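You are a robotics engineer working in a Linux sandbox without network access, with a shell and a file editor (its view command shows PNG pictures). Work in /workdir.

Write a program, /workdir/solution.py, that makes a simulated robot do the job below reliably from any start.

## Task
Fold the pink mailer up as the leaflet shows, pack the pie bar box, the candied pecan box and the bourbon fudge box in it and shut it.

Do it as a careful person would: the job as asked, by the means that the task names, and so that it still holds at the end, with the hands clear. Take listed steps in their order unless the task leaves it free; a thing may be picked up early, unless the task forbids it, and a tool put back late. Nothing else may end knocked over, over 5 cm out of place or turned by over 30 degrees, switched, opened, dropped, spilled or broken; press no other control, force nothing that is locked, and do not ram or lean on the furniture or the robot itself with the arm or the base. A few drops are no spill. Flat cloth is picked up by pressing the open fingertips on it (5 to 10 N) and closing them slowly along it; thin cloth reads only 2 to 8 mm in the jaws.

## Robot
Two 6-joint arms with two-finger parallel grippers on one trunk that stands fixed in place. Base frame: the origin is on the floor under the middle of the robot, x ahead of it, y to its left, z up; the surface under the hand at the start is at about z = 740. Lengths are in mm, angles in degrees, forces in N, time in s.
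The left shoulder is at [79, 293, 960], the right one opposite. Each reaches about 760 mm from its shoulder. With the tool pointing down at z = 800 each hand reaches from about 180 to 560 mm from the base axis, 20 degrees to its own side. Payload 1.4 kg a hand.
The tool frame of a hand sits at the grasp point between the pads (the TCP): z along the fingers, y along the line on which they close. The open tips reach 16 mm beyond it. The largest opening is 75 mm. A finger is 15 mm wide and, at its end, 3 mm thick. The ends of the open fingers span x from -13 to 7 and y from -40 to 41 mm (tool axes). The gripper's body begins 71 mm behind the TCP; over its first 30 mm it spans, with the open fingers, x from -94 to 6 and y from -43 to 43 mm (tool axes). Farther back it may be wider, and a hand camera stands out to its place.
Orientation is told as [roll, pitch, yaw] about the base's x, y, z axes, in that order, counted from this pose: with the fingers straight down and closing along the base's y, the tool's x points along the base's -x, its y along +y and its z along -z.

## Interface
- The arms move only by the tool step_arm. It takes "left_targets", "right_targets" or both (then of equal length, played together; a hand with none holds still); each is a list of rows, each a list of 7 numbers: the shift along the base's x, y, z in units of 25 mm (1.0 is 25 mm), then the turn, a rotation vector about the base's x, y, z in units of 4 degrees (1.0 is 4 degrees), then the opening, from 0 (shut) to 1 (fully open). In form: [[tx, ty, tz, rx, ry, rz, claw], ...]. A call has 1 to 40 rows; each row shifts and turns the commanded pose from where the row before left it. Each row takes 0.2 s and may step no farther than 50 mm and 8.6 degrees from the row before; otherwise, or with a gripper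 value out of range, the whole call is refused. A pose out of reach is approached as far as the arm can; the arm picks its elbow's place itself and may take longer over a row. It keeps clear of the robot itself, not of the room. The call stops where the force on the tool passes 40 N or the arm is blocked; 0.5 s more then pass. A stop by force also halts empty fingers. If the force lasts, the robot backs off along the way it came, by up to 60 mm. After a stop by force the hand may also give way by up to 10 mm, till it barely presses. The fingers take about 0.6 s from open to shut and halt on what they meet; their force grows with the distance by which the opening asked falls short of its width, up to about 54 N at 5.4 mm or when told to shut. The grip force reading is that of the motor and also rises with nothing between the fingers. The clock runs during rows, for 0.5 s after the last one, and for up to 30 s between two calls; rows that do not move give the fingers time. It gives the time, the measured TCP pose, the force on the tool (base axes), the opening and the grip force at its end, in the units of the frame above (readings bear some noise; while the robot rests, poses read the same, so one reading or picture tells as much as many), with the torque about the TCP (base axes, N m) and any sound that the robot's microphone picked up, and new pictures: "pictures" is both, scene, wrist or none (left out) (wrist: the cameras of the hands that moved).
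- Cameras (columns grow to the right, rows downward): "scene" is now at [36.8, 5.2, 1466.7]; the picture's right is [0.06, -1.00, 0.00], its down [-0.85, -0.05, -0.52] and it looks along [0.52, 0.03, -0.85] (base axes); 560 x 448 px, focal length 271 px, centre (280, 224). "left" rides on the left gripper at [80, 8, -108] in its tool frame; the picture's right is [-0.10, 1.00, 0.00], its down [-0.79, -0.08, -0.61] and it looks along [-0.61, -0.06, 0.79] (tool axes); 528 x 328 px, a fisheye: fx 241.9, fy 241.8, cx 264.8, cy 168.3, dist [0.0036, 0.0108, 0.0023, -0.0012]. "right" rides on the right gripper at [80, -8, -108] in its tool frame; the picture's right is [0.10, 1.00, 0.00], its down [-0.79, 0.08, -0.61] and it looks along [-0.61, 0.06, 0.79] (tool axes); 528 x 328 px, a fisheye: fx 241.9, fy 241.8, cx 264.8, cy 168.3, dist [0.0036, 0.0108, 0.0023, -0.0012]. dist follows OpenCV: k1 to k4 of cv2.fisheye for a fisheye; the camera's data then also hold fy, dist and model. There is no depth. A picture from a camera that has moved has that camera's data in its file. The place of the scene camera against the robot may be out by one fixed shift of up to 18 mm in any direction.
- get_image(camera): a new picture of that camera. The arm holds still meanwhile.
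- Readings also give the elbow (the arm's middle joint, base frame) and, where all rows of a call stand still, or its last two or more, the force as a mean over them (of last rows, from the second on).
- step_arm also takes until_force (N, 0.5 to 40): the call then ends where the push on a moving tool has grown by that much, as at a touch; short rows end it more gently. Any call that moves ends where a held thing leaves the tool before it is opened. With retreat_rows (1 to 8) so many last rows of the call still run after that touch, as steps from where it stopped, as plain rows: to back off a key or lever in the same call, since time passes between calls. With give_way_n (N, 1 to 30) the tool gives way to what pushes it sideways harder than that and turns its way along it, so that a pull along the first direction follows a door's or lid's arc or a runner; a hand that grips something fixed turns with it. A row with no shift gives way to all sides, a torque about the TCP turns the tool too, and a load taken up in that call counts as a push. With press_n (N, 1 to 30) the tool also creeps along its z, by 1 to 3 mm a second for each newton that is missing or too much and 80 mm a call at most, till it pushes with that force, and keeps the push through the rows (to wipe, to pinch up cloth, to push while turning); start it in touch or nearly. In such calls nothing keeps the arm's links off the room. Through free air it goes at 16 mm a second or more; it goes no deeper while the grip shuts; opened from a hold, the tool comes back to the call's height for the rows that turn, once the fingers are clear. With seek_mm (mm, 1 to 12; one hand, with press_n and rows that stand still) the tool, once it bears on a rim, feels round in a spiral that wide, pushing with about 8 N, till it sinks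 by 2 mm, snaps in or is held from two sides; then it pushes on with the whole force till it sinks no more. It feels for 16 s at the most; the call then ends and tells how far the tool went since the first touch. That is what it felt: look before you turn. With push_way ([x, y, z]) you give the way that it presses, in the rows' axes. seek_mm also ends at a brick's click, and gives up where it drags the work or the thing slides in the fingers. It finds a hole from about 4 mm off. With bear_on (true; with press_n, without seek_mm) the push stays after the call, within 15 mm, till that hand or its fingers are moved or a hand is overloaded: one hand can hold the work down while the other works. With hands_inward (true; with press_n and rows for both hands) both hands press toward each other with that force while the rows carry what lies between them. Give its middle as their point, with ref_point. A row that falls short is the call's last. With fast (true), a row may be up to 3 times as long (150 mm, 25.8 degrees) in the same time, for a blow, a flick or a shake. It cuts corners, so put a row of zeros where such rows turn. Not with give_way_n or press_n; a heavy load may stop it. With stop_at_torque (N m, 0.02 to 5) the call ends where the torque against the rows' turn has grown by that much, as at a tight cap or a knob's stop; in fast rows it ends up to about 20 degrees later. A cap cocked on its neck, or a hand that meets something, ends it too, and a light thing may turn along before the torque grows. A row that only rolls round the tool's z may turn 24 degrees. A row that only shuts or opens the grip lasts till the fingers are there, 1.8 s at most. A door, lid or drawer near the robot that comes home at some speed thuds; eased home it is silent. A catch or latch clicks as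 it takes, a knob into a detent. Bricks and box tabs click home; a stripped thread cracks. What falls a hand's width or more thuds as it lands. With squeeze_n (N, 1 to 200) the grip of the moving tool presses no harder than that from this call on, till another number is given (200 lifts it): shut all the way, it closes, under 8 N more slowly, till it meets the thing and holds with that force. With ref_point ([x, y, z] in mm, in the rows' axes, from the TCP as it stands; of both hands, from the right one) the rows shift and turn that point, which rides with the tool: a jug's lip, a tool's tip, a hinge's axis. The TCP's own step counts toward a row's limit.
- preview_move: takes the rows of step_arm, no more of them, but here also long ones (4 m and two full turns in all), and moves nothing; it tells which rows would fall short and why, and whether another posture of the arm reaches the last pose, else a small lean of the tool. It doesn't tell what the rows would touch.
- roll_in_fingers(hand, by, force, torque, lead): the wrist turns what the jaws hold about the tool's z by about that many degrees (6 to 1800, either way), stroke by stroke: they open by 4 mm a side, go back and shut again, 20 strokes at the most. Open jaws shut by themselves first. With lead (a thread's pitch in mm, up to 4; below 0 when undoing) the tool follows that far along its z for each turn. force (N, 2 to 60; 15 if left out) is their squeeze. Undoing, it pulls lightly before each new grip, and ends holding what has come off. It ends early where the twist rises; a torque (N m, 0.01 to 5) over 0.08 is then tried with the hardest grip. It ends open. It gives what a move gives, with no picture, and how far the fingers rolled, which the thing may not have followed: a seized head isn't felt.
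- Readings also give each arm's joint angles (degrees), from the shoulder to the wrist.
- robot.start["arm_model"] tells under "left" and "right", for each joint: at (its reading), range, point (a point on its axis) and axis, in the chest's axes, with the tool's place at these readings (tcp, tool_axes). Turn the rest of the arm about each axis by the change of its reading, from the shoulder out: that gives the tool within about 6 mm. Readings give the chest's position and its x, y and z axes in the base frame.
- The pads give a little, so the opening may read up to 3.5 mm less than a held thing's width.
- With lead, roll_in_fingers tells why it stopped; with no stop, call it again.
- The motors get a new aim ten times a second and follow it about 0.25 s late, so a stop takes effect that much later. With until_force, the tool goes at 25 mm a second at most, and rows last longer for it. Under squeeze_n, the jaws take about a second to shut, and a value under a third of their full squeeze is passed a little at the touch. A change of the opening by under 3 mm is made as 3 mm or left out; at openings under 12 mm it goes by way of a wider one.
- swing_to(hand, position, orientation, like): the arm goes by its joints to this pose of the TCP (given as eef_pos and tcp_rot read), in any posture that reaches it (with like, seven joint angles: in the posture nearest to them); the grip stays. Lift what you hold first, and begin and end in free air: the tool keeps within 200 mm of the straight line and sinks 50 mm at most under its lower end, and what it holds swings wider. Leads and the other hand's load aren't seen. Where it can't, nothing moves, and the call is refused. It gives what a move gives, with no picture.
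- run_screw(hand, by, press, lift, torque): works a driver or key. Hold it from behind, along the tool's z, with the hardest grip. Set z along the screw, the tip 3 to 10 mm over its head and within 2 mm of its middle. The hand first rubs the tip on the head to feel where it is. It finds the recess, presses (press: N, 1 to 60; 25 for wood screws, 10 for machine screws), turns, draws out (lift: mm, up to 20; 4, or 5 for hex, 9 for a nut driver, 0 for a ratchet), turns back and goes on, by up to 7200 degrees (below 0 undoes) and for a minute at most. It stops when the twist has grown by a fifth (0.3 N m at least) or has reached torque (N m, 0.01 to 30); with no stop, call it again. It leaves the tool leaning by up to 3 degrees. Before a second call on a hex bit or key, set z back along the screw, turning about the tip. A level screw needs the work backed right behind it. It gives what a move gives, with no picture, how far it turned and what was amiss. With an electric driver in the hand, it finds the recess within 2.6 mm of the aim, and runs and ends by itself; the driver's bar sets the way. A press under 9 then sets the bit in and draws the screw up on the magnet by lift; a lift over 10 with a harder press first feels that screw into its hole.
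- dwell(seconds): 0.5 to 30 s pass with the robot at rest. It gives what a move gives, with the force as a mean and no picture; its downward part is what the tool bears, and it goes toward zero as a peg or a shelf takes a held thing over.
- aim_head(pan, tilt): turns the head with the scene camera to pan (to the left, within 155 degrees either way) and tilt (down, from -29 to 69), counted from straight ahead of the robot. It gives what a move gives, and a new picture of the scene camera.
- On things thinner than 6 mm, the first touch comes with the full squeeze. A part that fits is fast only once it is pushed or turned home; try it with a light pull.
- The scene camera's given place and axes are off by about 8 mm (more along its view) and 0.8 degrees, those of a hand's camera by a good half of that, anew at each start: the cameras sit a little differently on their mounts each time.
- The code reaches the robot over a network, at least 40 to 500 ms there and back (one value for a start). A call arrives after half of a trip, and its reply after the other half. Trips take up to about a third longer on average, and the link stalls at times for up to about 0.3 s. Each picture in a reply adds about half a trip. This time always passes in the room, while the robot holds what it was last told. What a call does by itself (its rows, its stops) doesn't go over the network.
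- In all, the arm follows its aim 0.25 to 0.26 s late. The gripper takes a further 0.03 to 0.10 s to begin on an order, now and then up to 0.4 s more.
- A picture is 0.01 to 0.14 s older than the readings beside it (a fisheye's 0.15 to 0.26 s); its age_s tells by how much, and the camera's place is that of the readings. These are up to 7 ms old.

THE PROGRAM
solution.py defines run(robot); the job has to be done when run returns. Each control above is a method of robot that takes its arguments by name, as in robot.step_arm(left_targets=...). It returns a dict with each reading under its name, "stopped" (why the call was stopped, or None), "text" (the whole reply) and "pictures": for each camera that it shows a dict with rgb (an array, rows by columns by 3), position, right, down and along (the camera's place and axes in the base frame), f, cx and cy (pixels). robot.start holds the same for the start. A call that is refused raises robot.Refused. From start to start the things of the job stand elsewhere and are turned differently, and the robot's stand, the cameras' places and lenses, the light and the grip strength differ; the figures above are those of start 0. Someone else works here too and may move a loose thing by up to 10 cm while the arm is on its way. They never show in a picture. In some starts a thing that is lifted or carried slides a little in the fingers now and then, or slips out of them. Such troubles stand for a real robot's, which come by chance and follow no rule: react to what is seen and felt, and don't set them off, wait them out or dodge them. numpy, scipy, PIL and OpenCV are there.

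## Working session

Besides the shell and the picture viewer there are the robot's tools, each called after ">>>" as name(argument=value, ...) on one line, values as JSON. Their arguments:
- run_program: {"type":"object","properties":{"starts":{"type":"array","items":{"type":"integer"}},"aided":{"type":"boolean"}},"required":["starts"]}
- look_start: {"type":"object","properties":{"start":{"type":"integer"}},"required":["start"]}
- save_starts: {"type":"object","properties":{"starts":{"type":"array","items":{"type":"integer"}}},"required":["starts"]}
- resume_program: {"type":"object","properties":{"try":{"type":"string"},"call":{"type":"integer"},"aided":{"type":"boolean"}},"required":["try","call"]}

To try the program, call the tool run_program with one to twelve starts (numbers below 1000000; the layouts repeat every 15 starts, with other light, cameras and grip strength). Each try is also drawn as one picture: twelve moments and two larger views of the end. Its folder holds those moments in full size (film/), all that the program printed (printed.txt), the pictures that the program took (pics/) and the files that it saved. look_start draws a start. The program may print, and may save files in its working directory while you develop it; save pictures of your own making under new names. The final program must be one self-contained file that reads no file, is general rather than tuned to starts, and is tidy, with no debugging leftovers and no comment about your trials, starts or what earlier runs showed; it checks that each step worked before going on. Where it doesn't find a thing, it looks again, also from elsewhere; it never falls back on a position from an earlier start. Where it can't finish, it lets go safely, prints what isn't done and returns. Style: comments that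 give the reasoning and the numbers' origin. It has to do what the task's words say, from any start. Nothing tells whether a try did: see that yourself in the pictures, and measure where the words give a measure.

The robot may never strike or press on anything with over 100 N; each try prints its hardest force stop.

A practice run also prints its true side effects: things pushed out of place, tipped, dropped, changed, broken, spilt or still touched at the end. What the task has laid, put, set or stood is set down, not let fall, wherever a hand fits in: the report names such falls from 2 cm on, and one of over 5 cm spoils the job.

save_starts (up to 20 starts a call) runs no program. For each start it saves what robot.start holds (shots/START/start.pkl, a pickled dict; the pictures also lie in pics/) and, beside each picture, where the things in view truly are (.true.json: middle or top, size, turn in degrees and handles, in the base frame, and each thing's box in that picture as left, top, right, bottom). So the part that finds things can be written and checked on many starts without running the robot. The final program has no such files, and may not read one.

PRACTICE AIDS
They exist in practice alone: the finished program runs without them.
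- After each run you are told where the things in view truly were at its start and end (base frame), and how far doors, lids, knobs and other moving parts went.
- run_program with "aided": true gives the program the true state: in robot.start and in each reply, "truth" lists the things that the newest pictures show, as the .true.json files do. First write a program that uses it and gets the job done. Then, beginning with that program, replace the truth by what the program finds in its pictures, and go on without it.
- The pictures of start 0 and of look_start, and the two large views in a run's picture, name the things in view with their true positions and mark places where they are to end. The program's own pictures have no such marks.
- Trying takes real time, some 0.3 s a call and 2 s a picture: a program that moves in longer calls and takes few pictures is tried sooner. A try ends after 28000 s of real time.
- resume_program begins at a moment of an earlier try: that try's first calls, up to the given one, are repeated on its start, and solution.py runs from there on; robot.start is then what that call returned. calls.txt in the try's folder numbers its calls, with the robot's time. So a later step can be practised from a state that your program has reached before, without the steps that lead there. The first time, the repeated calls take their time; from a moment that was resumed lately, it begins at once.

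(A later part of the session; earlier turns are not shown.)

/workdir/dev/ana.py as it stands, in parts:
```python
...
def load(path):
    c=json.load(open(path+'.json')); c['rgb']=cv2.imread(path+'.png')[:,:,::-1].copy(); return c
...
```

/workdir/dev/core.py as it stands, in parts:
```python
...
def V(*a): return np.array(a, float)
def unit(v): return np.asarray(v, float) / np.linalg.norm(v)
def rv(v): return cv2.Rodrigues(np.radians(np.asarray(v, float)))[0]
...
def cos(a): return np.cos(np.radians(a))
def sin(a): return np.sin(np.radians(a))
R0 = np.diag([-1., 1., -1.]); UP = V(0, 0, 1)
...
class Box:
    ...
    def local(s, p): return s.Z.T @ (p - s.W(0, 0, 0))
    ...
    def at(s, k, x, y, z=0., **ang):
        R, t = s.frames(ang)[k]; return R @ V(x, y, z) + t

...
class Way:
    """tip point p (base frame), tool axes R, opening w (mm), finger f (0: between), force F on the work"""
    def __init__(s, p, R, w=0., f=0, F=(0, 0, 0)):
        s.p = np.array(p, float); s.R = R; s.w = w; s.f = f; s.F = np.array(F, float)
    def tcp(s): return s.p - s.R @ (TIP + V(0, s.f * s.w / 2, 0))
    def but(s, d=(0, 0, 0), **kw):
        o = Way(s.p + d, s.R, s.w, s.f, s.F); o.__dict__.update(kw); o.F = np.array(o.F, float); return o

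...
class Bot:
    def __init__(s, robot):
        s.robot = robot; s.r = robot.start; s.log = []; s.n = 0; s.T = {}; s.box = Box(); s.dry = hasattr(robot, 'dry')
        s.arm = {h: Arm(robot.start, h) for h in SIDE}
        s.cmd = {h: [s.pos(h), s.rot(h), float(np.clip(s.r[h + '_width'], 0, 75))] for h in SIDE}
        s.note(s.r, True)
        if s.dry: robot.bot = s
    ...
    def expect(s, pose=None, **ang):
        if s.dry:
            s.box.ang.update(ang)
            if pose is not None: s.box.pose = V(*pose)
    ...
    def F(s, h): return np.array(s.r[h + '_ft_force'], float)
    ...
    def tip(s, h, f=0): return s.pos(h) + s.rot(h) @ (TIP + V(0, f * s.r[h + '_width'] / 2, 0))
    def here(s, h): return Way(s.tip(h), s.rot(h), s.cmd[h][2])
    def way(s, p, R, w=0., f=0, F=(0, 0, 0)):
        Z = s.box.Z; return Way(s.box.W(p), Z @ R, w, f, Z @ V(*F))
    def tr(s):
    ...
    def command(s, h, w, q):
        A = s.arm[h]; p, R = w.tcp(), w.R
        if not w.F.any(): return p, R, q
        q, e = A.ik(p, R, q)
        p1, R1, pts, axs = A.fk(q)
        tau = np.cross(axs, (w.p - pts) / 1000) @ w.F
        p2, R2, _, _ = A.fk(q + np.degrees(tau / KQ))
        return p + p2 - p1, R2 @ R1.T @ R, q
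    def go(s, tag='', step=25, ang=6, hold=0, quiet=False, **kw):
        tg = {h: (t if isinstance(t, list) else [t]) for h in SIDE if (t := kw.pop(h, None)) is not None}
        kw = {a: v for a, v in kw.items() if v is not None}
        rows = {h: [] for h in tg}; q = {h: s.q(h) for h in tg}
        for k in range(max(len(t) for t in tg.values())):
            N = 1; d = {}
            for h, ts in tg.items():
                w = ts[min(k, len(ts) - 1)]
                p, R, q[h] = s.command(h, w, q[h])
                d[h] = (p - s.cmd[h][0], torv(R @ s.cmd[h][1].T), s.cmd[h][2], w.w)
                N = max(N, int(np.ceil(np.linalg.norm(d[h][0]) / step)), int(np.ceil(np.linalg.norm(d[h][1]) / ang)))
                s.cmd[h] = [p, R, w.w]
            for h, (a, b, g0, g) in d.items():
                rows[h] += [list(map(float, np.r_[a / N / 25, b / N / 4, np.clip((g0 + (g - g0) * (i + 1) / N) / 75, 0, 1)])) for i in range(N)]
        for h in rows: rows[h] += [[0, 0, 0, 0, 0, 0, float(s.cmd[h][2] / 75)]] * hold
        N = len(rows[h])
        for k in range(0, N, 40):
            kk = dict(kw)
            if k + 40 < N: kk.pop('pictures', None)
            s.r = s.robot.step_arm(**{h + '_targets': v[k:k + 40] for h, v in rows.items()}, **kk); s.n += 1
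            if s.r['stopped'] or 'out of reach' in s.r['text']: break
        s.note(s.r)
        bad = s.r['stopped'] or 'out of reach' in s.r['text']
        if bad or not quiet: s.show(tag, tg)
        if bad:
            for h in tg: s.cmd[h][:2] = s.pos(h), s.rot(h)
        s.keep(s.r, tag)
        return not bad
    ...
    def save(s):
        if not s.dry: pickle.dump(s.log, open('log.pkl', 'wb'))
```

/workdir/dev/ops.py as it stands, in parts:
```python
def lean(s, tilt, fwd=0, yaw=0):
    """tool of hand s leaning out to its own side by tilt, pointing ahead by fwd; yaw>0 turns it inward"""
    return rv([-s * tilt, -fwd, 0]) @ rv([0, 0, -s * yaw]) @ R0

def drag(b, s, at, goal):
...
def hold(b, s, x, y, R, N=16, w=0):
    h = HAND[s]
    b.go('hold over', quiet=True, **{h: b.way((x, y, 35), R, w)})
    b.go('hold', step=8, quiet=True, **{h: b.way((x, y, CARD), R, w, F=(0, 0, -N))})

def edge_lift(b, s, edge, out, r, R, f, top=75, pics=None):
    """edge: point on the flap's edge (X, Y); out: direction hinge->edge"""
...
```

```bash
cd /workdir && cat dev/ops.py dev/e7.py dev/dry.py m.py
```

```text
def lean(s, tilt, fwd=0, yaw=0):
    """tool of hand s leaning out to its own side by tilt, pointing ahead by fwd; yaw>0 turns it inward"""
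    return rv([-s * tilt, -fwd, 0]) @ rv([0, 0, -s * yaw]) @ R0

def drag(b, s, at, goal):
    h = HAND[s]; p0 = b.box.pose.copy(); turn = (goal[2] - p0[2] + 180) % 360 - 180
    R = rv([0, 0, -s * 30 - turn / 2]) @ R0; p = b.box.W(*at, CARD)
    b.go('over', quiet=True, **{h: Way(p + 30 * UP, R, 70)})
    ways = [Way(p, R, 70, F=(0, 0, -10))]
    b.go('press', step=8, hold=1, **{h: ways})
    for t in np.linspace(0, 1, 7)[1:]:
        m = Box(*(p0 + t * V(goal[0] - p0[0], goal[1] - p0[1], turn)))
        ways.append(Way(m.W(*at, CARD), rv([0, 0, t * turn]) @ R, 70, F=(0, 0, -10)))
    b.go('drag', step=10, ang=4, hold=2, **{h: ways}); b.expect(goal)
    b.go('up', step=10, **{h: ways[-1].but(30 * UP, F=(0, 0, 0))})

def hold(b, s, x, y, R, N=16, w=0):
    h = HAND[s]
    b.go('hold over', quiet=True, **{h: b.way((x, y, 35), R, w)})
    b.go('hold', step=8, quiet=True, **{h: b.way((x, y, CARD), R, w, F=(0, 0, -N))})

def edge_lift(b, s, edge, out, r, R, f, top=75, pics=None):
    """edge: point on the flap's edge (X, Y); out: direction hinge->edge"""
    h = HAND[s]; e = V(*edge, 0); o = V(*out, 0); w = 16
    b.go('edge over', quiet=True, **{h: b.way(e + 9 * o + 15 * UP, R, w, f)})
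    b.go('edge touch', step=6, hold=1, quiet=True, **{h: b.way(e + 9 * o, R, w, f, F=(0, 0, -6))})
    z0 = b.tip(h, f)[2] + .15 * b.F(h)[2] - TABLE if not b.dry else 0
    b.go('edge push', step=3, hold=1, **{h: [b.way(e + 9 * o + (z0 - 1) * UP, R, w, f), b.way(e + (z0 - 1) * UP, R, w, f, F=-10 * o)]})
    e = e + o * ((b.box.local(b.tip(h, f)) - e) @ o if not b.dry else 0) + z0 * UP
    def A(t):
        d = o * cos(t) + UP * sin(t); n = UP * cos(t) - o * sin(t)
        return b.way(e - r * o + r * d, R, w, f, F=-d * np.interp(t, [25, 45], [10, 7]) + n * min(2, t / 8))
    b.go('edge lift', step=5, hold=1, pictures=pics, **{h: [A(t) for t in np.linspace(0, top, 14)[1:]]})
    last = A(top)
    b.go('edge off', step=10, **{h: [last.but(8 * UP, F=(0, 0, 0)), last.but(b.box.Z @ (20 * UP + 10 * o), F=(0, 0, 0))]})
def run(robot):
    b = Bot(robot)
    b.go('aside', left=Way((330, 280, 880), lean(1, 15)), right=Way((330, -280, 880), lean(-1, 15)), pictures='scene')
    drag(b, 1, (30, 20), (335, 0, 0))
    hold(b, 1, 170, -10, lean(1, 30, 10))
    b.go('', right=b.way((190, -200, 50), lean(-1, 12, 8)), quiet=True)
    edge_lift(b, -1, (205, -146), (0, -1), 54, lean(-1, 12, 8), -1, 80, 'wrist'); b.expect(Rwing=40)
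    b.go('', left=b.way((170, 0, 40), lean(1, 30, 10)), quiet=True)
    hold(b, 1, -10, 70, lean(1, 35, 15), 18)
    R = lean(-1, 58)
    b.go('', right=[b.way((200, -190, 60), lean(-1, 30)), b.way((200, -170, 4), R)], quiet=True)
    b.touching = ('Rwing', 'lid', 'B')
    b.go('pin', right=b.way((200, -112, 4), R), step=8, pictures='both')
    def C(t): return b.way(b.box.at('lid', 200, np.interp(t, [0, 8, 25], [-112, -100, -70]), -4, B=t, lid=0) + 3 * UP * (t < 5), R)
    for a, z in ((0, 25), (25, 60), (60, 110)):
        b.go(f'crank{z}', right=[C(t) for t in np.linspace(a, z, 7)[1:]], step=12, pictures='both')
    b.go('', left=[b.way((-10, 80, 25), lean(1, 35, 15)), b.way((-10, 230, 60), lean(1, 35, 15))], quiet=True)
    for a, z in ((110, 140), (140, 160), (160, 174)):
        b.go(f'crank{z}', right=[C(t) for t in np.linspace(a, z, 5)[1:]], step=12, hold=1, pictures='both')
    b.go(f'back', right=[C(t) for t in np.linspace(174, 65, 12)[1:]], step=20, hold=1, pictures='both')
    b.save()
# dry run: python3 dev/dry.py START [log.pkl call]  -- ideal arms, reports reach, arm-arm, plate and card clearance
import sys, pickle, numpy as np, cv2
from scipy.spatial import cKDTree
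ns = {}; exec(open('solution.py').read(), ns)
V, rv, rpy, torpy, Arm, PANELS = (ns[k] for k in 'V rv rpy torpy Arm PANELS'.split())
def boxpts(lo, hi, st=8):
    g = np.stack(np.meshgrid(*[np.linspace(a, b, max(2, int((b - a) / st) + 1)) for a, b in zip(lo, hi)], indexing='ij'), -1).reshape(-1, 3)
    return g[((g == lo) | (g == hi)).any(1)]
def cyl(a, b, r, st=9):
    a, b = V(*a), V(*b); d = (b - a) / np.linalg.norm(b - a); e = np.cross(d, [.3, .5, .8]); e /= np.linalg.norm(e); f = np.cross(d, e)
    t = np.linspace(0, 2 * np.pi, int(2 * np.pi * r / st), endpoint=False)
    ring = r * (np.cos(t)[:, None] * e + np.sin(t)[:, None] * f)
    return np.vstack([p + ring for p in np.linspace(a, b, max(2, int(np.linalg.norm(b - a) / st)))])
def finger(d0, d1):
    o = []
    for d in np.arange(d0, d1, 3.5):
        th = np.interp(d, [0, 25, 50, 70], [2, 12, 25, 27]); x0 = np.interp(d, [0, 50, 68], [-5, -55, -94])
        o += [(x, y, 16 - d) for x in np.linspace(x0, 8, int((8 - x0) / 4) + 2) for y in (0, th)] + [(x, y, 16 - d) for x in (x0, 8) for y in np.linspace(0, th, int(th / 4) + 2)]
    return np.array(o)
FT, FM = finger(0, 18), finger(18, 70); CAR = boxpts((-94, 0, -66), (10, 27, -54), 5)
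BODY = np.vstack([boxpts((-94, -43, -86), (10, 43, -56), 5), cyl((-44, 0, -86), (-44, 0, -190), 30, 5)])
def parts(h, A, q, w):
    p, R, pts, axs = A.fk(q); cy = 8 if h == 'left' else -8
    two = lambda P: np.vstack([P + (0, w / 2, 0), P * (1, -1, 1) - (0, w / 2, 0)])
    o = {'tip': two(FT), 'finger': two(FM), 'body': np.vstack([two(CAR), BODY]), 'cam': np.vstack([boxpts((70, cy - 14, -136), (102, cy + 14, -106), 5), cyl((-14, 0, -124), (75, cy, -122), 5, 5)])}
    o = {k: v @ R.T + p for k, v in o.items()}
    a = axs[4] * np.sign(axs[4] @ (pts[4] - pts[3])); c = pts[4] - a * ((pts[4] - pts[3]) @ a)
    o['wrist'] = np.vstack([cyl(c + 35 * a, c + 100 * a, 32), cyl(pts[3] - 40 * axs[3], pts[3] + 40 * axs[3], 36), cyl(pts[3], c + 50 * a, 25)])
    o['arm'] = cyl(pts[2], pts[3], 38, 14)
    return o
def panel_dist(box, P):
    out = {}; L = (P - box.W(0, 0, 0)) @ box.Z
    for k, (R, t) in box.frames().items():
        Q = (L - t) @ R; near = abs(Q[:, 2]) < 12
        if not near.any(): continue
        Q = Q[near]; poly = np.array(PANELS[k][3], float); a = poly; b = np.roll(poly, -1, 0); e = b - a
        u = np.clip(((Q[:, None, :2] - a) * e).sum(-1) / (e * e).sum(-1), 0, 1); d = np.linalg.norm(Q[:, None, :2] - a - u[..., None] * e, axis=-1).min(1)
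        y = Q[:, None, 1]; cr = ((a[:, 1] > y) != (b[:, 1] > y)) & (Q[:, None, 0] < a[:, 0] + (y - a[:, 1]) / (e[:, 1] + 1e-9) * e[:, 0])
        d[cr.sum(1) % 2 == 1] = 0; out[k] = np.hypot(d, Q[:, 2]).min()
    return out
class Fake:
    dry = True
    class Refused(Exception): pass
    def __init__(s, st):
        s.start = st; s.r = dict(st); s.A = {h: Arm(st, h) for h in ('left', 'right')}; s.t = 0
        s.c = {h: [V(*st[h + '_eef_pos']), rpy(*st[h + '_tcp_rot']), np.array(st[h + '_joint angles'])[s.A[h].use], st[h + '_width']] for h in s.A}
    def step_arm(s, **kw):
        rows = {h: kw[h + '_targets'] for h in s.A if h + '_targets' in kw}; msg = {}
        def rep(k, v, i):
            if k not in msg or v < msg[k][0]: msg[k] = (v, i)
        n = len(next(iter(rows.values()))); s.t += .2 * n + .8
        for i in range(n):
            for h, r in rows.items():
                c = s.c[h]; r = np.array(r[i]); assert np.linalg.norm(r[:3]) <= 2 and np.linalg.norm(r[3:6]) <= 2.15
                c[0] = c[0] + 25 * r[:3]; c[1] = rv(4 * r[3:6]) @ c[1]; c[3] = 75 * r[6]; c[2], e = s.A[h].ik(c[0], c[1], c[2])
                if e > 1: rep(h[0] + ' REACH', -e, f'{i} q={c[2].round()}')
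                m = np.minimum(c[2] - s.A[h].lim[:, 0], s.A[h].lim[:, 1] - c[2]) - V(0, 0, 15, 0, 0, 0)
                if m.min() < 5: rep(f'{h[0]} lim{m.argmin()}', m.min(), i)
            P = {h: parts(h, s.A[h], s.c[h][2], s.c[h][3]) for h in s.A}
            al = {h: np.vstack(list(P[h].values()))[::3] for h in P}
            d = cKDTree(al['left']).query(al['right'], distance_upper_bound=40)[0].min()
            if d < 30: rep('ARMS', d, i)
            for h in rows:
                Q = al[h]; d = np.linalg.norm(np.maximum(0, np.c_[Q[:, 0] - 160, abs(Q[:, 1]) - 400, abs(Q[:, 2] - 870) - 25]), axis=1).min()
                if d < 20: rep(h[0] + ' PLATE', d, i)
                for k, Q in P[h].items():
                    if k != 'tip':
                        if k != 'finger' and Q[:, 2].min() < 750: rep(f'{h[0]} {k}-table', Q[:, 2].min() - 740, i)
                    if hasattr(s.bot, 'box') and not getattr(s.bot, 'blind', 0):
                        for pn, d in panel_dist(s.bot.box, Q).items():
                            if d < (3 if k in ('tip', 'finger') else 8) and not (k == 'tip' and Q[:, 2].min() < 747) and pn not in getattr(s.bot, 'touching', ()): rep(f'{h[0]} {k}-{pn}', d, i)
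        if msg: print('      !', '; '.join(f'{k} {v:.0f}@{i}' for k, (v, i) in msg.items()), f'/{n}')
        r = dict(s.r); r['text'] = ''; r['stopped'] = None
        for h in s.A:
            p, R, q, w = s.c[h]; r[h + '_eef_pos'] = p; r[h + '_tcp_rot'] = torpy(R); r[h + '_width'] = w; r[h + '_joint angles'] = np.insert(q, 2, 0); r[h + '_ft_force'] = V(0, 0, 0)
        s.r = r; return r
    def get_image(s, camera): return {'pictures': {}}
    def dwell(s, seconds): return s.r
    def aim_head(s, **k): return s.r
if __name__ == '__main__':
    import json
    st = pickle.load(open(f'shots/{sys.argv[1]}/start.pkl', 'rb'))
    st['truth'] = json.load(open(f'shots/{sys.argv[1]}/pics/000_scene.true.json'))['things']
    if len(sys.argv) > 2:
        import glob
        for r in pickle.load(open(glob.glob(f'runs/{int(sys.argv[2]):03d}_*')[0] + '/log.pkl', 'rb')):
            if r['n'] <= int(sys.argv[3]) and 'left_eef_pos' in r:
                tr = {t['name']: t for t in st['truth'] + r.get('truth', [])}; st.update(r); st['truth'] = list(tr.values())
    f = Fake(st); ns['run'](f); print('time', round(f.t))
#!/usr/bin/env python3
# usage: m.py RUN 12r 13l 14-20s ... [c=3] [f=1.0] [crop=x0,y0,x1,y1]   (numbers: calls in log.pkl)
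import sys,glob,pickle,cv2,numpy as np
d=glob.glob(f'/workdir/runs/{int(sys.argv[1]):03d}_*')[0]; cols=3; f=1.; crop=None; out='a'; P=[]
L=pickle.load(open(d+'/log.pkl','rb'))
def dec(p):
    im=p['rgb']
    return cv2.imdecode(im,1) if im.ndim==1 else im[:,:,::-1].copy()
for a in sys.argv[2:]:
    if a.startswith('c='): cols=int(a[2:])
    elif a.startswith('f='): f=float(a[2:])
    elif a.startswith('o='): out=a[2:]
    elif a.startswith('crop='): crop=list(map(int,a[5:].split(',')))
    else:
        num=a.rstrip('rls'); lo,hi=(map(int,num.split('-')) if '-' in num else (int(num),)*2)
        for i,r in enumerate(L):
            n=r.get('n',i+1)
            for ch in a[len(num):]:
                cam={'r':'right','l':'left','s':'scene'}[ch]
                if lo<=n<=hi and cam in (r.get('pictures') or {}): P.append((f"{n}{ch} {r.get('tag','')}",dec(r['pictures'][cam])))
ims=[]
for name,im in P:
    if im.shape[0]==328: im=cv2.rotate(im,cv2.ROTATE_180)
    else:
        c=crop or (140,110,420,330); im=im[c[1]:c[3],c[0]:c[2]]
    s=528*f/im.shape[1]; im=cv2.resize(im,None,fx=s,fy=s,interpolation=cv2.INTER_CUBIC if s>1 else cv2.INTER_AREA)
    cv2.putText(im,name,(4,16),0,.55,(0,255,255),2); ims.append(im)
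rows=[]; W=ims[0].shape[1]
for k in range(0,len(ims),cols):
    r=ims[k:k+cols]; H=max(i.shape[0] for i in r); row=np.zeros((H,W*cols,3),np.uint8)
    for j,i in enumerate(r): row[:i.shape[0],j*W:j*W+min(W,i.shape[1])]=i[:,:W]
    rows.append(row)
cv2.imwrite(f'/workdir/tmp/{out}.png',np.vstack(rows))
```

View /workdir/start0/pics/000_scene.png

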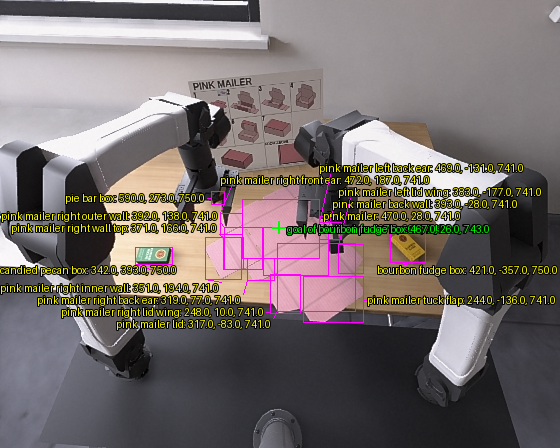

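```bash
cd /workdir && ls runs tmp dev pics | head -100; ls runs/010*; cat runs/010*/printed.txt | cut -c1-220 | tail -50
```

```text
dev:
ana.py
core.py
dry.py
e1.py
e2.py
e3.py
e4.py
e5.py
e6.py
e7.py
kin.py
lib0.py
ops.py

pics:

runs:
002_start0
003_start10
004_start10
005_start10
006_start10
007_start10
008_start3
009_start3
010_start3

tmp:
a.png
geo.py
m0.png
m1.png
qq.py
t.py
calls.txt
film
film.png
log.pkl
pics
printed.txt
solution.py
1  l e=[-2.4 -0.2  0.1] F=[-2.5 -2.2 -0.9] M[358, 141, 741],-97,t0 
2  r e=[ 0.8  2.8 -2.6] F=[ 0.6 -0.4 -1.7] M[358, 141, 741],-97,t0 
4  r e=[ 1.3 -0.2 -0.4] F=[ 0.  -0.3  0.3] M[358, 141, 741],-97,t0 
6  r e=[ 1.2  0.5 -0.3] F=[-0.4 -1.   0. ] M[358, 141, 741],-97,t0 
8  r e=[-0.1  0.1 -2.6] F=[1.5 2.  1.6] M[358, 141, 741],-97,t0 
10  r e=[-0.4  1.  -0.2] F=[-1.4 -0.3 -0.3] M[358, 141, 741],-97,t0 
12  r e=[-0.2  1.2 -0.6] F=[-1.8 -1.7 -2.8] M[358, 141, 741],-97,t0 
14  r e=[-1.6  1.3 -1.5] F=[-0.4  0.2 -0.2] M[358, 141, 741],-97,t0 
16  r e=[-0.7  0.7  0.1] F=[-2.  -1.3 -2.3] M[358, 141, 741],-97,t0 
18  r e=[-0.7  0.5 -1.4] F=[0.8 1.3 1.4] M[358, 141, 741],-97,t0 
20  r e=[-0.8  0.8 -2.5] F=[-0.8 -0.4 -1.8] M[358, 141, 741],-97,t0 
```

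```bash
cd /workdir && sed -i 's/(335, 0, 0)/(348, 0, 0)/' dev/e7.py && cat dev/core.py dev/ops.py dev/e7.py > solution.py && python3 dev/dry.py 10 | cut -c1-250
```

```text
1 aside 
3 press 
4 drag 
5 up 
      ! l finger-lid 0@6 /8
11 edge push 
12 edge lift 
13 edge off 
      ! l finger-Lout 0@7; l finger-base 0@7 /8
      ! r lim2 -9@8; r REACH -4@8 q=[-3. 98.  8. 78. 32. -5.]; r body-table 6@8 /9
      ! r REACH -84@7 q=[  4. 108.   2.  80.  32.   7.]; r lim2 -15@4; r body-table -65@7; r wrist-table -7@7 /8
18 pin 
      ! r REACH -240@9 q=[  8. 118.   2.  88.  33.  14.]; r lim2 -15@0; r body-table -150@9; r cam-table -47@1; r wrist-table -115@9; r cam-Rin 0@2; r arm-table -11@1 /10
19 crank25 
      ! r REACH -265@11 q=[  9. 118.   2.  88.  32.  13.]; r lim2 -15@0; r body-table -150@0; r cam-table -45@6; r cam-Rin 0@9; r wrist-table -115@11; r arm-table -10@0; r cam-Rtop 7@11 /12
20 crank60 
      ! r REACH -274@7 q=[ 11. 118.   2.  88.  32.  14.]; r lim2 -15@0; r body-table -150@11; r cam-table -45@0; r cam-Rtop 0@7; r cam-Rin 0@7; r wrist-table -115@11; r arm-table -10@0; r cam-Rout 1@11 /12
21 crank110 
      ! l finger-Lout 2@0 /10
      ! r REACH -271@0 q=[ 12. 118.   2.  88.  32.  15.]; r lim2 -15@0; r body-table -150@8; r cam-table -44@0; r cam-Rout 0@4; r cam-Rtop 0@6; r cam-Rin 0@1; r wrist-table -115@8; r arm-table -10@8; r cam-Rbe 2@7 /9
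23 crank140 
      ! r REACH -255@0 q=[ 14. 118.   2.  88.  33.  18.]; r lim2 -15@0; r body-table -151@4; r cam-table -44@0; r cam-Rbe 0@3; r cam-Rout 0@0; r cam-Rtop 1@0; r cam-Rin 4@0; r wrist-table -115@0; r arm-table -11@4 /5
24 crank160 
      ! r REACH -241@0 q=[ 15. 118.   2.  88.  33.  20.]; r lim2 -15@0; r body-table -151@4; r cam-table -43@0; r cam-Rbe 0@2; r cam-Rout 0@4; r cam-Rtop 7@0; r wrist-table -115@0; r arm-table -11@4 /5
25 crank174 
      ! r REACH -275@15 q=[ 11. 118.   2.  88.  32.  14.]; r lim2 -15@0; r body-table -151@0; r cam-table -45@21; r cam-Rbe 0@3; r cam-Rout 0@8; r wrist-table -115@6; r arm-table -11@0; r cam-Rtop 0@9; r cam-Rin 0@13 /23
26 back 
time 68
```

>>> run_program(starts=[10], aided=true)

```text
start 10: the program ran to its end; ended at 64 s after 26 calls; force stops 0; side effects: none; picture: runs/011_start10/film.png
truly, at the start (base frame, mm): pink mailer middle [403.0, 2.0, 741.0], turned -95.0 degrees; pie bar box middle [452.0, 451.0, 750.0], turned -39.0 degrees; pink mailer inside top [407.0, 2.0, 743.0], turned -95.0 degrees; candied pecan box middle [526.0, 282.0, 750.0], turned -170.0 degrees; bourbon fudge box middle [488.0, -385.0, 750.0], turned -78.0 degrees; pink mailer left front ear middle [320.0, 139.0, 741.0], turned to -0.0 degrees (shut 90.0, open 0.0); pink mailer left inner wall middle [421.0, 206.0, 741.0], turned to 0.0 degrees (shut 90.0, open 0.0); pink mailer left wall top middle [418.0, 171.0, 741.0], turned to 0.0 degrees (shut 90.0, open 0.0); pink mailer left outer wall middle [415.0, 137.0, 741.0], turned to 0.0 degrees (shut 90.0, open 0.0); pink mailer right front ear middle [297.0, -117.0, 741.0], turned to -0.0 degrees (shut 90.0, open 0.0); pink mailer front wall middle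 [308.0, 11.0, 741.0], turned to 0.0 degrees (shut 90.0, open 0.0); pink mailer left back ear middle [508.0, 122.0, 741.0], turned to 0.0 degrees (shut 90.0, open 0.0); pink mailer right outer wall middle [390.0, -132.0, 741.0], turned to 0.0 degrees (shut 90.0, open 0.0); pink mailer right wall top middle [387.0, -167.0, 741.0], turned to 0.0 degrees (shut 90.0, open 0.0); pink mailer right inner wall middle [384.0, -201.0, 741.0], turned to 0.0 degrees (shut 90.0, open 0.0); pink mailer back wall middle [498.0, -7.0, 741.0], turned to -0.0 degrees (shut 90.0, open 0.0)
truly, at the end (base frame, mm): pink mailer middle [381.0, -9.0, 742.0], turned -93.0 degrees; pie bar box middle [452.0, 451.0, 750.0], turned -39.0 degrees; pink mailer inside top [385.0, -10.0, 743.0], turned -93.0 degrees; candied pecan box middle [526.0, 282.0, 750.0], turned -170.0 degrees; bourbon fudge box middle [488.0, -385.0, 750.0], turned -78.0 degrees; pink mailer left inner wall middle [393.0, 194.0, 742.0], turned to 0.0 degrees (shut 90.0, open 0.0); pink mailer left wall top middle [391.0, 160.0, 742.0], turned to 0.0 degrees (shut 90.0, open 0.0); pink mailer left front ear middle [294.0, 125.0, 742.0], turned to 0.1 degrees (shut 90.0, open 0.0); pink mailer right back ear middle [467.0, -143.0, 742.0], turned to 0.1 degrees (shut 90.0, open 0.0); pink mailer left outer wall middle [389.0, 125.0, 742.0], turned to 0.3 degrees (shut 90.0, open 0.0); pink mailer back wall middle [476.0, -15.0, 742.0], turned to -0.2 degrees (shut 90.0, open 0.0); pink mailer right lid wing middle [564.0, -136.0, 742.0], turned to 0.0 degrees (shut 90.0, open 0.0); pink mailer lid middle [570.0, -21.0, 742.0], turned to 0.1 degrees (shut 90.0, open 0.0); pink mailer right outer wall middle [373.0, -144.0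, 742.0], turned to 0.1 degrees (shut 90.0, open 0.0); pink mailer right wall top middle [371.0, -179.0, 742.0], turned to -0.0 degrees (shut 90.0, open 0.0); pink mailer left back ear middle [482.0, 113.0, 742.0], turned to 0.1 degrees (shut 90.0, open 0.0)
truly, parts that move: pink mailer left front ear turns from 90 (shut) to 0 (open) degrees: -0 at the start, -0 to 0.1 on the way, 0.1 at the end; pink mailer left inner wall turns from 90 (shut) to 0 (open) degrees: 0 at the start, 0 to 0 on the way, 0 at the end; pink mailer left wall top turns from 90 (shut) to 0 (open) degrees: 0 at the start, 0 to 0 on the way, 0 at the end; pink mailer left outer wall turns from 90 (shut) to 0 (open) degrees: 0 at the start, 0 to 0.3 on the way, 0.3 at the end; pink mailer right front ear turns from 90 (shut) to 0 (open) degrees: -0 at the start, -0 to -0 on the way, 0 at the end; pink mailer front wall turns from 90 (shut) to 0 (open) degrees: 0 at the start, 0 to 0.2 on the way, 0.2 at the end; pink mailer left back ear turns from 90 (shut) to 0 (open) degrees: 0 at the start, 0 to 0.1 on the way, 0.1 at the end; pink mailer right outer wall turns from 90 (shut) to 0 (open) degrees: 0 at the start, 0 to 0.5 on the way, 0.1 at the end
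1 aside 
3 press 
4 drag 
5 up 
11 edge push 
12 edge lift 
13 edge off 
17   right hand out of reach, approached as far as the arm can: row 9 (row 9: the arm can't take that pose from this posture; short by 
18 pin 
19 crank25 
20 crank60 
21 crank110 
23 crank140 
24 crank160 
25 crank174 
26 back
```

```bash
cd /workdir && sed -i "s/s.dry = hasattr(robot, 'dry')/s.dry = type(robot).__name__ == 'Fake'/" dev/core.py && cat > dev/e7.py <<'E'
def run(robot):
    b = Bot(robot)
    b.go('aside', left=Way((330, 280, 880), lean(1, 15)), right=Way((330, -280, 880), lean(-1, 15)), pictures='scene')
    drag(b, 1, (30, 20), (325, 0, 0))
    hold(b, 1, 170, -10, lean(1, 30, 10))
    b.go('', right=b.way((190, -200, 50), lean(-1, 12, 8)), quiet=True)
    edge_lift(b, -1, (205, -146), (0, -1), 54, lean(-1, 12, 8), -1, 80, 'wrist'); b.expect(Rwing=40)
    b.go('', left=b.way((170, 0, 40), lean(1, 30, 10)), quiet=True)
    hold(b, 1, -10, 70, lean(1, 35, 15), 18)
    R = lambda t: rv([0, 0, np.interp(t, [10, 60], [-15, 0])]) @ lean(-1, np.interp(t, [100, 165], [56, 25]))
    b.go('', right=[b.way((195, -190, 60), lean(-1, 30, 10)), b.way((190, -165, 4), R(0))], quiet=True)
    b.touching = ('Rwing', 'lid', 'B')
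    b.go('pin', right=b.way((190, -112, 4), R(0)), step=8, pictures='both')
    def C(t): return b.way(b.box.at('lid', 190, np.interp(t, [0, 8, 25], [-112, -100, -70]), -4, B=t, lid=0) + 3 * UP * (t < 5), R(t))
    for a, z in ((0, 25), (25, 60), (60, 110)):
        b.go(f'crank{z}', right=[C(t) for t in np.linspace(a, z, 7)[1:]], step=12, pictures='both')
    b.go('', left=[b.way((-10, 80, 25), lean(1, 35, 15)), b.way((-10, 230, 60), lean(1, 35, 15))], quiet=True)
    for a, z in ((110, 140), (140, 160), (160, 176)):
        b.go(f'crank{z}', right=[C(t) for t in np.linspace(a, z, 5)[1:]], step=12, hold=1, pictures='both')
    b.go(f'back', right=[C(t) for t in np.linspace(174, 65, 12)[1:]], step=20, hold=1, pictures='both')
    b.save()
E
cat > mk <<'E'
#!/bin/bash
# mk eN START [RUN CALL]
cd /workdir; f=$1; shift; cat dev/core.py dev/ops.py dev/$f.py > solution.py && python3 dev/dry.py "$@" | grep -A1 -E '!|time|Error|File' | grep -v '^--' | cut -c1-220
E
chmod +x mk; ./mk e7 10
```

```text
      ! l finger-lid 0@7 /8
11 edge push 
      ! l PLATE 20@7 /8
      ! l PLATE 9@6; l finger-Lout 0@6; l finger-base 0@7 /8
      ! r body-table 9@8 /9
      ! r body-table 9@6 /7
18 pin 
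      ! l PLATE 11@0; l finger-Lout 3@0 /10
23 crank140 
      ! r PLATE 11@3 /5
24 crank160 
      ! r PLATE 3@3 /5
25 crank176 
      ! r PLATE 5@0 /23
26 back 
time 68
```

```bash
cd /workdir && sed -i 's/(325, 0, 0)/(335, 0, 0)/; s/hold(b, 1, -10, 70, lean(1, 35, 15), 18)/hold(b, 1, -10, 70, lean(1, 35, 5), 18)/' dev/e7.py && ./mk e7 10
```

```text
      ! l finger-lid 0@7 /8
11 edge push 
      ! l finger-base 0@7; l finger-Lout 0@6 /8
      ! r body-table 9@8 /9
      ! r body-table 9@6 /7
18 pin 
      ! r PLATE 13@3 /5
25 crank176 
      ! r PLATE 15@0 /23
26 back 
time 68
```

>>> run_program(starts=[10], aided=true)

```text
start 10: the program ran to its end; ended at 68 s after 26 calls; force stops 0; side effects: pie box on the floor; picture: runs/012_start10/film.png
truly, at the start (base frame, mm): pink mailer middle [403.0, 2.0, 741.0], turned -95.0 degrees; pie bar box middle [452.0, 451.0, 750.0], turned -39.0 degrees; pink mailer inside top [407.0, 2.0, 743.0], turned -95.0 degrees; candied pecan box middle [526.0, 282.0, 750.0], turned -170.0 degrees; bourbon fudge box middle [488.0, -385.0, 750.0], turned -78.0 degrees; pink mailer left front ear middle [320.0, 139.0, 741.0], turned to -0.0 degrees (shut 90.0, open 0.0); pink mailer left inner wall middle [421.0, 206.0, 741.0], turned to 0.0 degrees (shut 90.0, open 0.0); pink mailer left wall top middle [418.0, 171.0, 741.0], turned to 0.0 degrees (shut 90.0, open 0.0); pink mailer left outer wall middle [415.0, 137.0, 741.0], turned to 0.0 degrees (shut 90.0, open 0.0); pink mailer right front ear middle [297.0, -117.0, 741.0], turned to -0.0 degrees (shut 90.0, open 0.0); pink mailer front wall middle [308.0, 11.0, 741.0], turned to 0.0 degrees (shut 90.0, open 0.0); pink mailer left back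 ear middle [508.0, 122.0, 741.0], turned to 0.0 degrees (shut 90.0, open 0.0); pink mailer right outer wall middle [390.0, -132.0, 741.0], turned to 0.0 degrees (shut 90.0, open 0.0); pink mailer right wall top middle [387.0, -167.0, 741.0], turned to 0.0 degrees (shut 90.0, open 0.0); pink mailer right inner wall middle [384.0, -201.0, 741.0], turned to 0.0 degrees (shut 90.0, open 0.0); pink mailer back wall middle [498.0, -7.0, 741.0], turned to -0.0 degrees (shut 90.0, open 0.0)
truly, at the end (base frame, mm): pink mailer middle [219.0, 301.0, 6.0], turned -56.0 degrees; pie bar box middle [452.0, 451.0, 750.0], turned -39.0 degrees; pink mailer inside top [222.0, 303.0, 8.0], turned -56.0 degrees; candied pecan box middle [526.0, 282.0, 750.0], turned -170.0 degrees; bourbon fudge box middle [488.0, -385.0, 750.0], turned -78.0 degrees
truly, parts that move: pink mailer left front ear turns from 90 (shut) to 0 (open) degrees: -0 at the start, -0 to 3.1 on the way, 1.2 at the end; pink mailer left inner wall turns from 90 (shut) to 0 (open) degrees: 0 at the start, 0 to 0.5 on the way, 0.5 at the end; pink mailer left wall top turns from 90 (shut) to 0 (open) degrees: 0 at the start, 0 to 0.7 on the way, 0.6 at the end; pink mailer left outer wall turns from 90 (shut) to 0 (open) degrees: 0 at the start, 0 to 3.6 on the way, 2 at the end; pink mailer right front ear turns from 90 (shut) to 0 (open) degrees: -0 at the start, -0 to -0 on the way, 0 at the end; pink mailer front wall turns from 90 (shut) to 0 (open) degrees: 0 at the start, 0 to 0.1 on the way, 0.1 at the end; pink mailer left back ear turns from 90 (shut) to 0 (open) degrees: 0 at the start, -28.9 to 0.9 on the way, -28.9 at the end; pink mailer right outer wall turns from 90 (shut) to 0 (open) degrees: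 0 at the start, 0 to 1.1 on the way, 1.1 at the end
1 aside l[-98,271,141]F[0,0,2] r[-50,-288,140]F[-2,1,-0] M403,2,-5 
3 press l[31,17,3]F[2,-0,10] M403,2,-5 
4 drag l[21,16,5]F[8,1,15] M374,-7,-4 
5 up l[-2,27,32]F[2,-1,-1] M365,-6,-4 
11 edge push r[205,-128,6]F[1,-8,1] M365,-7,-4 
12 edge lift r[217,-103,54]F[-2,-10,7] M365,-7,-4 Rwing=49
13 edge off r[203,-93,75]F[2,1,-1] M365,-7,-4 Rwing=30
18 pin r[189,-114,5]F[2,-3,2] M365,-7,-4 Rwing=32
19 crank25 r[176,-94,40]F[4,-6,-3] M371,-7,0,t2 B=10 Lfe=2 Lout=2 Rwing=53 lid=5
20 crank60 r[134,-84,96]F[7,-4,-2] M374,-7,2,t3 B=48 Lfe=3 Lout=4 Rwing=40 lid=7
21 crank110 r[69,-83,111]F[12,-14,4] M366,-7,-2,t1 B=85 Lbe=-19 Lout=2 Rwing=32 lid=7
23 crank140 r[63,-117,85]F[0,-2,0] M231,146,-27,t25 B=58 Lbe=-29 Lout=2 Lwing=-20 Rwing=35 lid=3
24 crank160 r[-157,-178,79]F[-0,-2,0] M216,303,35,t3  right hand out of reach, approached as far as the arm can: row 7 (row 7: the arm would meet the robot's body; short by 10.0 mm and heard: thud
25 crank176 r[-60,-69,16]F[-0,-3,0] M219,301,34,t2 
26 back r[-12,-67,111]F[-2,1,-1] M219,301,34,t2  right hand out of reach, approached as far as the arm can: row 11 (row 11: the arm can't take that pose from this posture; short b
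```

```bash
cd /workdir && ./m.py 12 18r 19-21r 19-21s 23s 23r c=3
```

```text
(no output)
```

View /workdir/tmp/a.png

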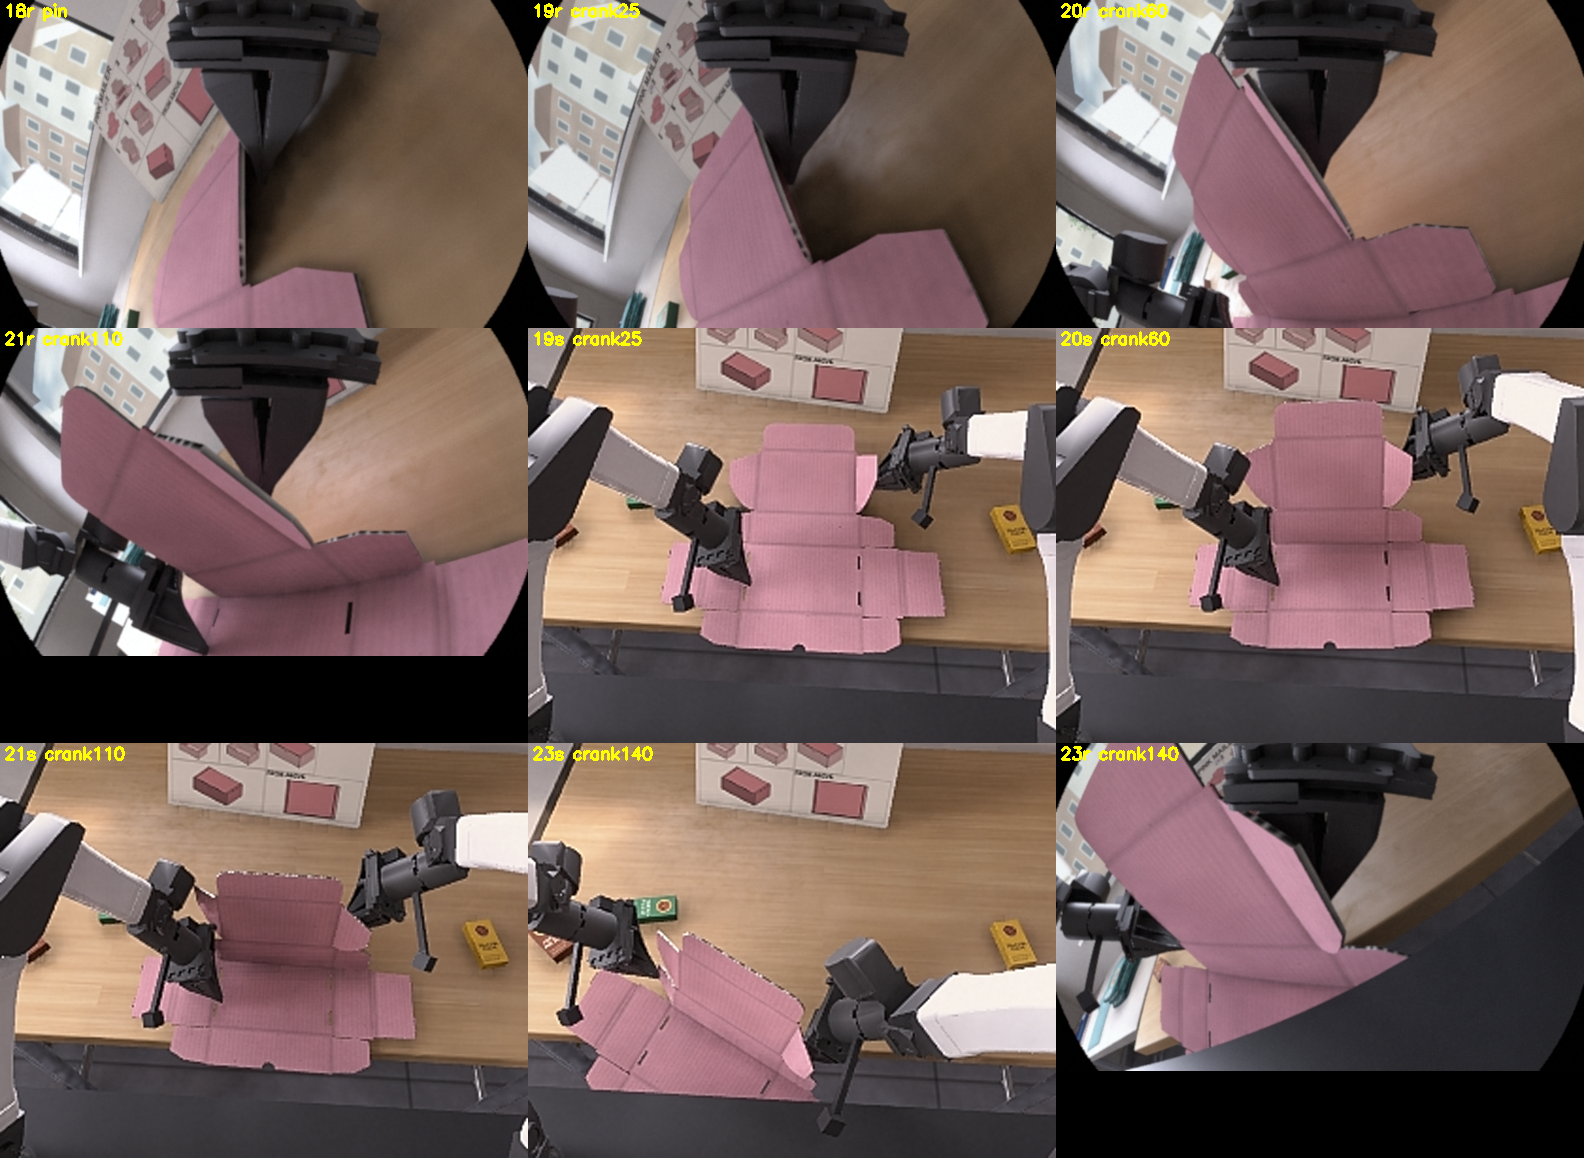

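```bash
cd /workdir && python3 - <<'E'
s=open('dev/core.py').read()
s=s.replace("""    def __init__(s, p, R, w=0., f=0, F=(0, 0, 0)):
        s.p = np.array(p, float); s.R = R; s.w = w; s.f = f; s.F = np.array(F, float)""","""    def __init__(s, p, R, w=0., f=0, F=(0, 0, 0), ang=None):
        s.p = np.array(p, float); s.R = R; s.w = w; s.f = f; s.F = np.array(F, float); s.ang = ang or {}""")
s=s.replace("s.box = Box(); s.dry","s.box = Box(); s.nom = 0; s.dry")
s=s.replace("""    def way(s, p, R, w=0., f=0, F=(0, 0, 0)):
        Z = s.box.Z; return Way(s.box.W(p), Z @ R, w, f, Z @ V(*F))""","""    def way(s, p, R, w=0., f=0, F=(0, 0, 0), **ang):
        return Way(s.box.W(p), rv([0, 0, s.box.pose[2] - s.nom]) @ R, w, f, s.box.Z @ V(*F), ang)""")
s=s.replace("if not w.F.any(): return p, R, q","if not w.F.any() or s.dry: return p, R, q")
s=s.replace("rows = {h: [] for h in tg}; q =","angs = []; rows = {h: [] for h in tg}; q =")
s=s.replace("""            for h, (a, b, g0, g) in d.items():""","""            new = {n: v for ts in tg.values() for n, v in ts[min(k, len(ts) - 1)].ang.items()}; old = {**s.box.ang, **(angs[-1] if angs else {})}
            angs += [{**old, **{n: old[n] + (v - old[n]) * (i + 1) / N for n, v in new.items()}} for i in range(N)]
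            for h, (a, b, g0, g) in d.items():""")
s=s.replace("            kk = dict(kw)\n","            kk = dict(kw)\n            if s.dry: kk['angs'] = angs[k:k + 40]\n")
open('dev/core.py','w').write(s)
s=open('dev/dry.py').read()
s=s.replace("        for i in range(n):\n","        for i in range(n):\n            if i < len(kw.get('angs', [])): s.bot.box.ang.update(kw['angs'][i])\n")
s=s.replace("            for h in rows:\n                Q = al[h]","            for h in s.A:\n                Q = al[h]")
s=s.replace("""if d < (3 if k in ('tip', 'finger') else 8) and not (k == 'tip' and Q[:, 2].min() < 747) and pn not in getattr(s.bot, 'touching', ()):""","""if d < (3 if k in ('tip', 'finger') else 8) and not (k == 'tip' and (Q[:, 2].min() < 747 or pn in getattr(s.bot, 'touching', ()))):""")
s=s.replace("print('      !',","print('  !', s.bot.n + 1, s.bot.tag,")
open('dev/dry.py','w').write(s)
s=open('dev/core.py').read()
s=s.replace("        kw = {a: v for a, v in kw.items() if v is not None}\n","        kw = {a: v for a, v in kw.items() if v is not None}; s.tag = tag\n")
open('dev/core.py','w').write(s)
E
cat > mk <<'E'
#!/bin/bash
# mk eN START [RUN CALL]
cd /workdir; f=$1; shift; cat dev/core.py dev/ops.py dev/$f.py > solution.py && python3 dev/dry.py "$@" 2>&1 | grep -vE '^[0-9]+ ' | cut -c1-240
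E
python3 - <<'E'
import pickle
st=pickle.load(open('/workdir/shots/10/start.pkl','rb'))
for h in ('left','right'): print(st['arm_model'][h]['range'])
E
cat > dev/ops.py <<'E'
def lean(s, tilt, fwd=0, yaw=0):
    """tool of hand s leaning out to its own side by tilt, pointing ahead by fwd; yaw>0 turns it inward"""
    return rv([-s * tilt, -fwd, 0]) @ rv([0, 0, -s * yaw]) @ R0
def wrap(a): return (a + 180) % 360 - 180
def both(f): return {HAND[s]: f(s) for s in (1, -1)}

def drag(b, goal):
    """one stroke with both hands"""
    p0 = b.box.pose.copy(); turn = wrap(goal[2] - p0[2]); C = V(35, 0, 0)
    c0, c1 = b.box.W(C), Box(*goal).W(C)
    def P(s, t): return c0 + t * (c1 - c0) + rv([0, 0, (t - .5) * turn]) @ V(0, s * 85, CARD)
    R = lambda s: lean(s, 15, 8)
    b.go('over', quiet=True, **both(lambda s: Way(P(s, 0) + 25 * UP, R(s))))
    b.go('press', step=8, hold=1, **both(lambda s: Way(P(s, 0), R(s), F=(0, 0, -8))))
    T = np.linspace(0, 1, 9)
    b.blind = 1
    b.go('drag', step=12, hold=2, **both(lambda s: [Way(P(s, t), R(s), F=4 * unit(P(s, t + .01) - P(s, t)) - 8 * UP) for t in T])); b.expect(goal)
    b.blind = 0
    b.go('up', step=10, pictures='scene', **both(lambda s: [Way(b.tip(HAND[s]) + z * UP, R(s)) for z in (3, 40)]))

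def hold(b, s, x, y, R, N=16, w=0):
    h = HAND[s]
    b.go('hold over', quiet=True, **{h: b.way((x, y, 35), R, w)})
    b.go('hold', step=8, quiet=True, **{h: b.way((x, y, CARD), R, w, F=(0, 0, -N))})

class Arc:
    def __init__(s, c, o, n=UP): s.c, s.o, s.n = V(*c), V(*o), V(*n)
    def d(s, t): return s.o * cos(t) + s.n * sin(t)
    def m(s, t): return s.n * cos(t) - s.o * sin(t)
    def at(s, t, r, back=0): return s.c + r * s.d(t) - back * s.m(t)

def catch(b, s, A, r, R, N):
    """outer finger of hand s pushes the flap's edge with N; returns the arc through the fingertip"""
    h = HAND[s]; e = A.at(0, r); o = A.o; w = 16; f = s
    b.go('edge over', quiet=True, **{h: b.way(e + 9 * o + 15 * UP, R, w, f)})
    b.go('edge touch', step=6, hold=1, quiet=True, **{h: b.way(e + 9 * o, R, w, f, F=(0, 0, -6))})
    z0 = b.tip(h, f)[2] + .15 * b.F(h)[2] - TABLE if not b.dry else 0
    b.go('edge push', step=3, hold=1, **{h: [b.way(e + 9 * o + (z0 - 1) * UP, R, w, f), b.way(e + (z0 - 1) * UP, R, w, f, F=-N * o)]})
    return Arc(A.c + o * ((b.box.local(b.tip(h, f)) - e) @ o) + z0 * UP, o)
E
cat > dev/e8.py <<'E'
def run(robot):
    b = Bot(robot)
    b.go('aside', left=Way((330, 280, 880), lean(1, 15)), right=Way((330, -280, 880), lean(-1, 15)), pictures='scene')
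    drag(b, (390, 20, -90)); b.nom = -90
    b.touching = ('tuck', 'lid', 'B')
    b.go('', right=b.way((300, 0, 60), lean(-1, 12, 8)), left=b.way((-25, 0, 60), lean(1, 42, 5)), quiet=True)
    hold(b, 1, -25, 0, lean(1, 42, 5))
    A = catch(b, -1, Arc((64, 0, 0), (1, 0, 0)), 244, lean(-1, 12, 8), 8)
    def W(t): return b.way(A.at(t, 243), lean(-1, np.interp(t, [0, 100], [12, 12]), np.interp(t, [10, 80], [8, 25])), 16, -1, F=-A.d(t) * np.interp(t, [3, 15, 60, 85], [8, 5, 4, 2]) + A.m(t) * min(1, t / 8), B=t)
    for a, z in ((0, 15), (15, 45), (45, 75), (75, 105)):
        b.go(f'lift{z}', right=[W(t) for t in np.linspace(a, z, 7)[1:]], step=10, pictures='both')
    b.go('back', right=[b.way(A.at(t, r), W(t).R, 30, -1, B=max(t, 50)) for t, r in ((90, 240), (70, 240), (50, 245), (40, 270))], pictures='both')
    A = Arc((64, 0, 1), (1, 0, 0))
    R = lambda t: lean(-1, np.interp(t, [50, 110, 170], [78, 45, 15]), np.interp(t, [60, 170], [0, 12]))
    b.go('round', right=[b.way((310, 0, 110), lean(-1, 50)), b.way((230, 0, 62), R(0)), b.way(A.at(50, 85, 15), R(0))], pictures='both')
    def W(t): return b.way(A.at(t, 85, 4), R(t), F=A.m(t) * 3 - A.d(t) * np.interp(t, [100, 120, 170], [0, 1.5, 0]), B=t)
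    for a, z in ((50, 90), (90, 125)):
        b.go(f'crank{z}', right=[W(t) for t in np.linspace(a, z, 5)[1:]], step=12, hold=1, pictures='both')
    b.go('', left=[b.way((-28, 0, 8), lean(1, 42, 5)), b.way((-210, 0, 30), lean(1, 42, 5)), b.way((-240, 0, 60), lean(1, 30, 5))], pictures='both')
    for a, z in ((125, 150), (150, 176)):
        b.go(f'crank{z}', right=[W(t) for t in np.linspace(a, z, 5)[1:]], step=12, hold=1, pictures='both')
    b.go(f'back', right=[W(t).but(F=(0, 0, 0)) for t in np.linspace(176, 65, 12)[1:]], step=15, hold=1, pictures='both')
    b.save()
E
./mk e8 10
```

```text
[[-148.0, 173.0], [-88.0, 118.0], [0.0, 0.0], [2.0, 175.0], [-88.0, 88.0], [2.0, 178.0], [-118.0, 118.0]]
[[-148.0, 173.0], [-88.0, 118.0], [0.0, 0.0], [2.0, 175.0], [-88.0, 88.0], [2.0, 178.0], [-118.0, 118.0]]
  ! 17 round r wrist-table 5@11 /17
time 66
```

```bash
cd /workdir && sed -i 's/\[78, 45, 15\]/[73, 45, 15]/' dev/e8.py && ./mk e8 10
```

```text
time 65
```

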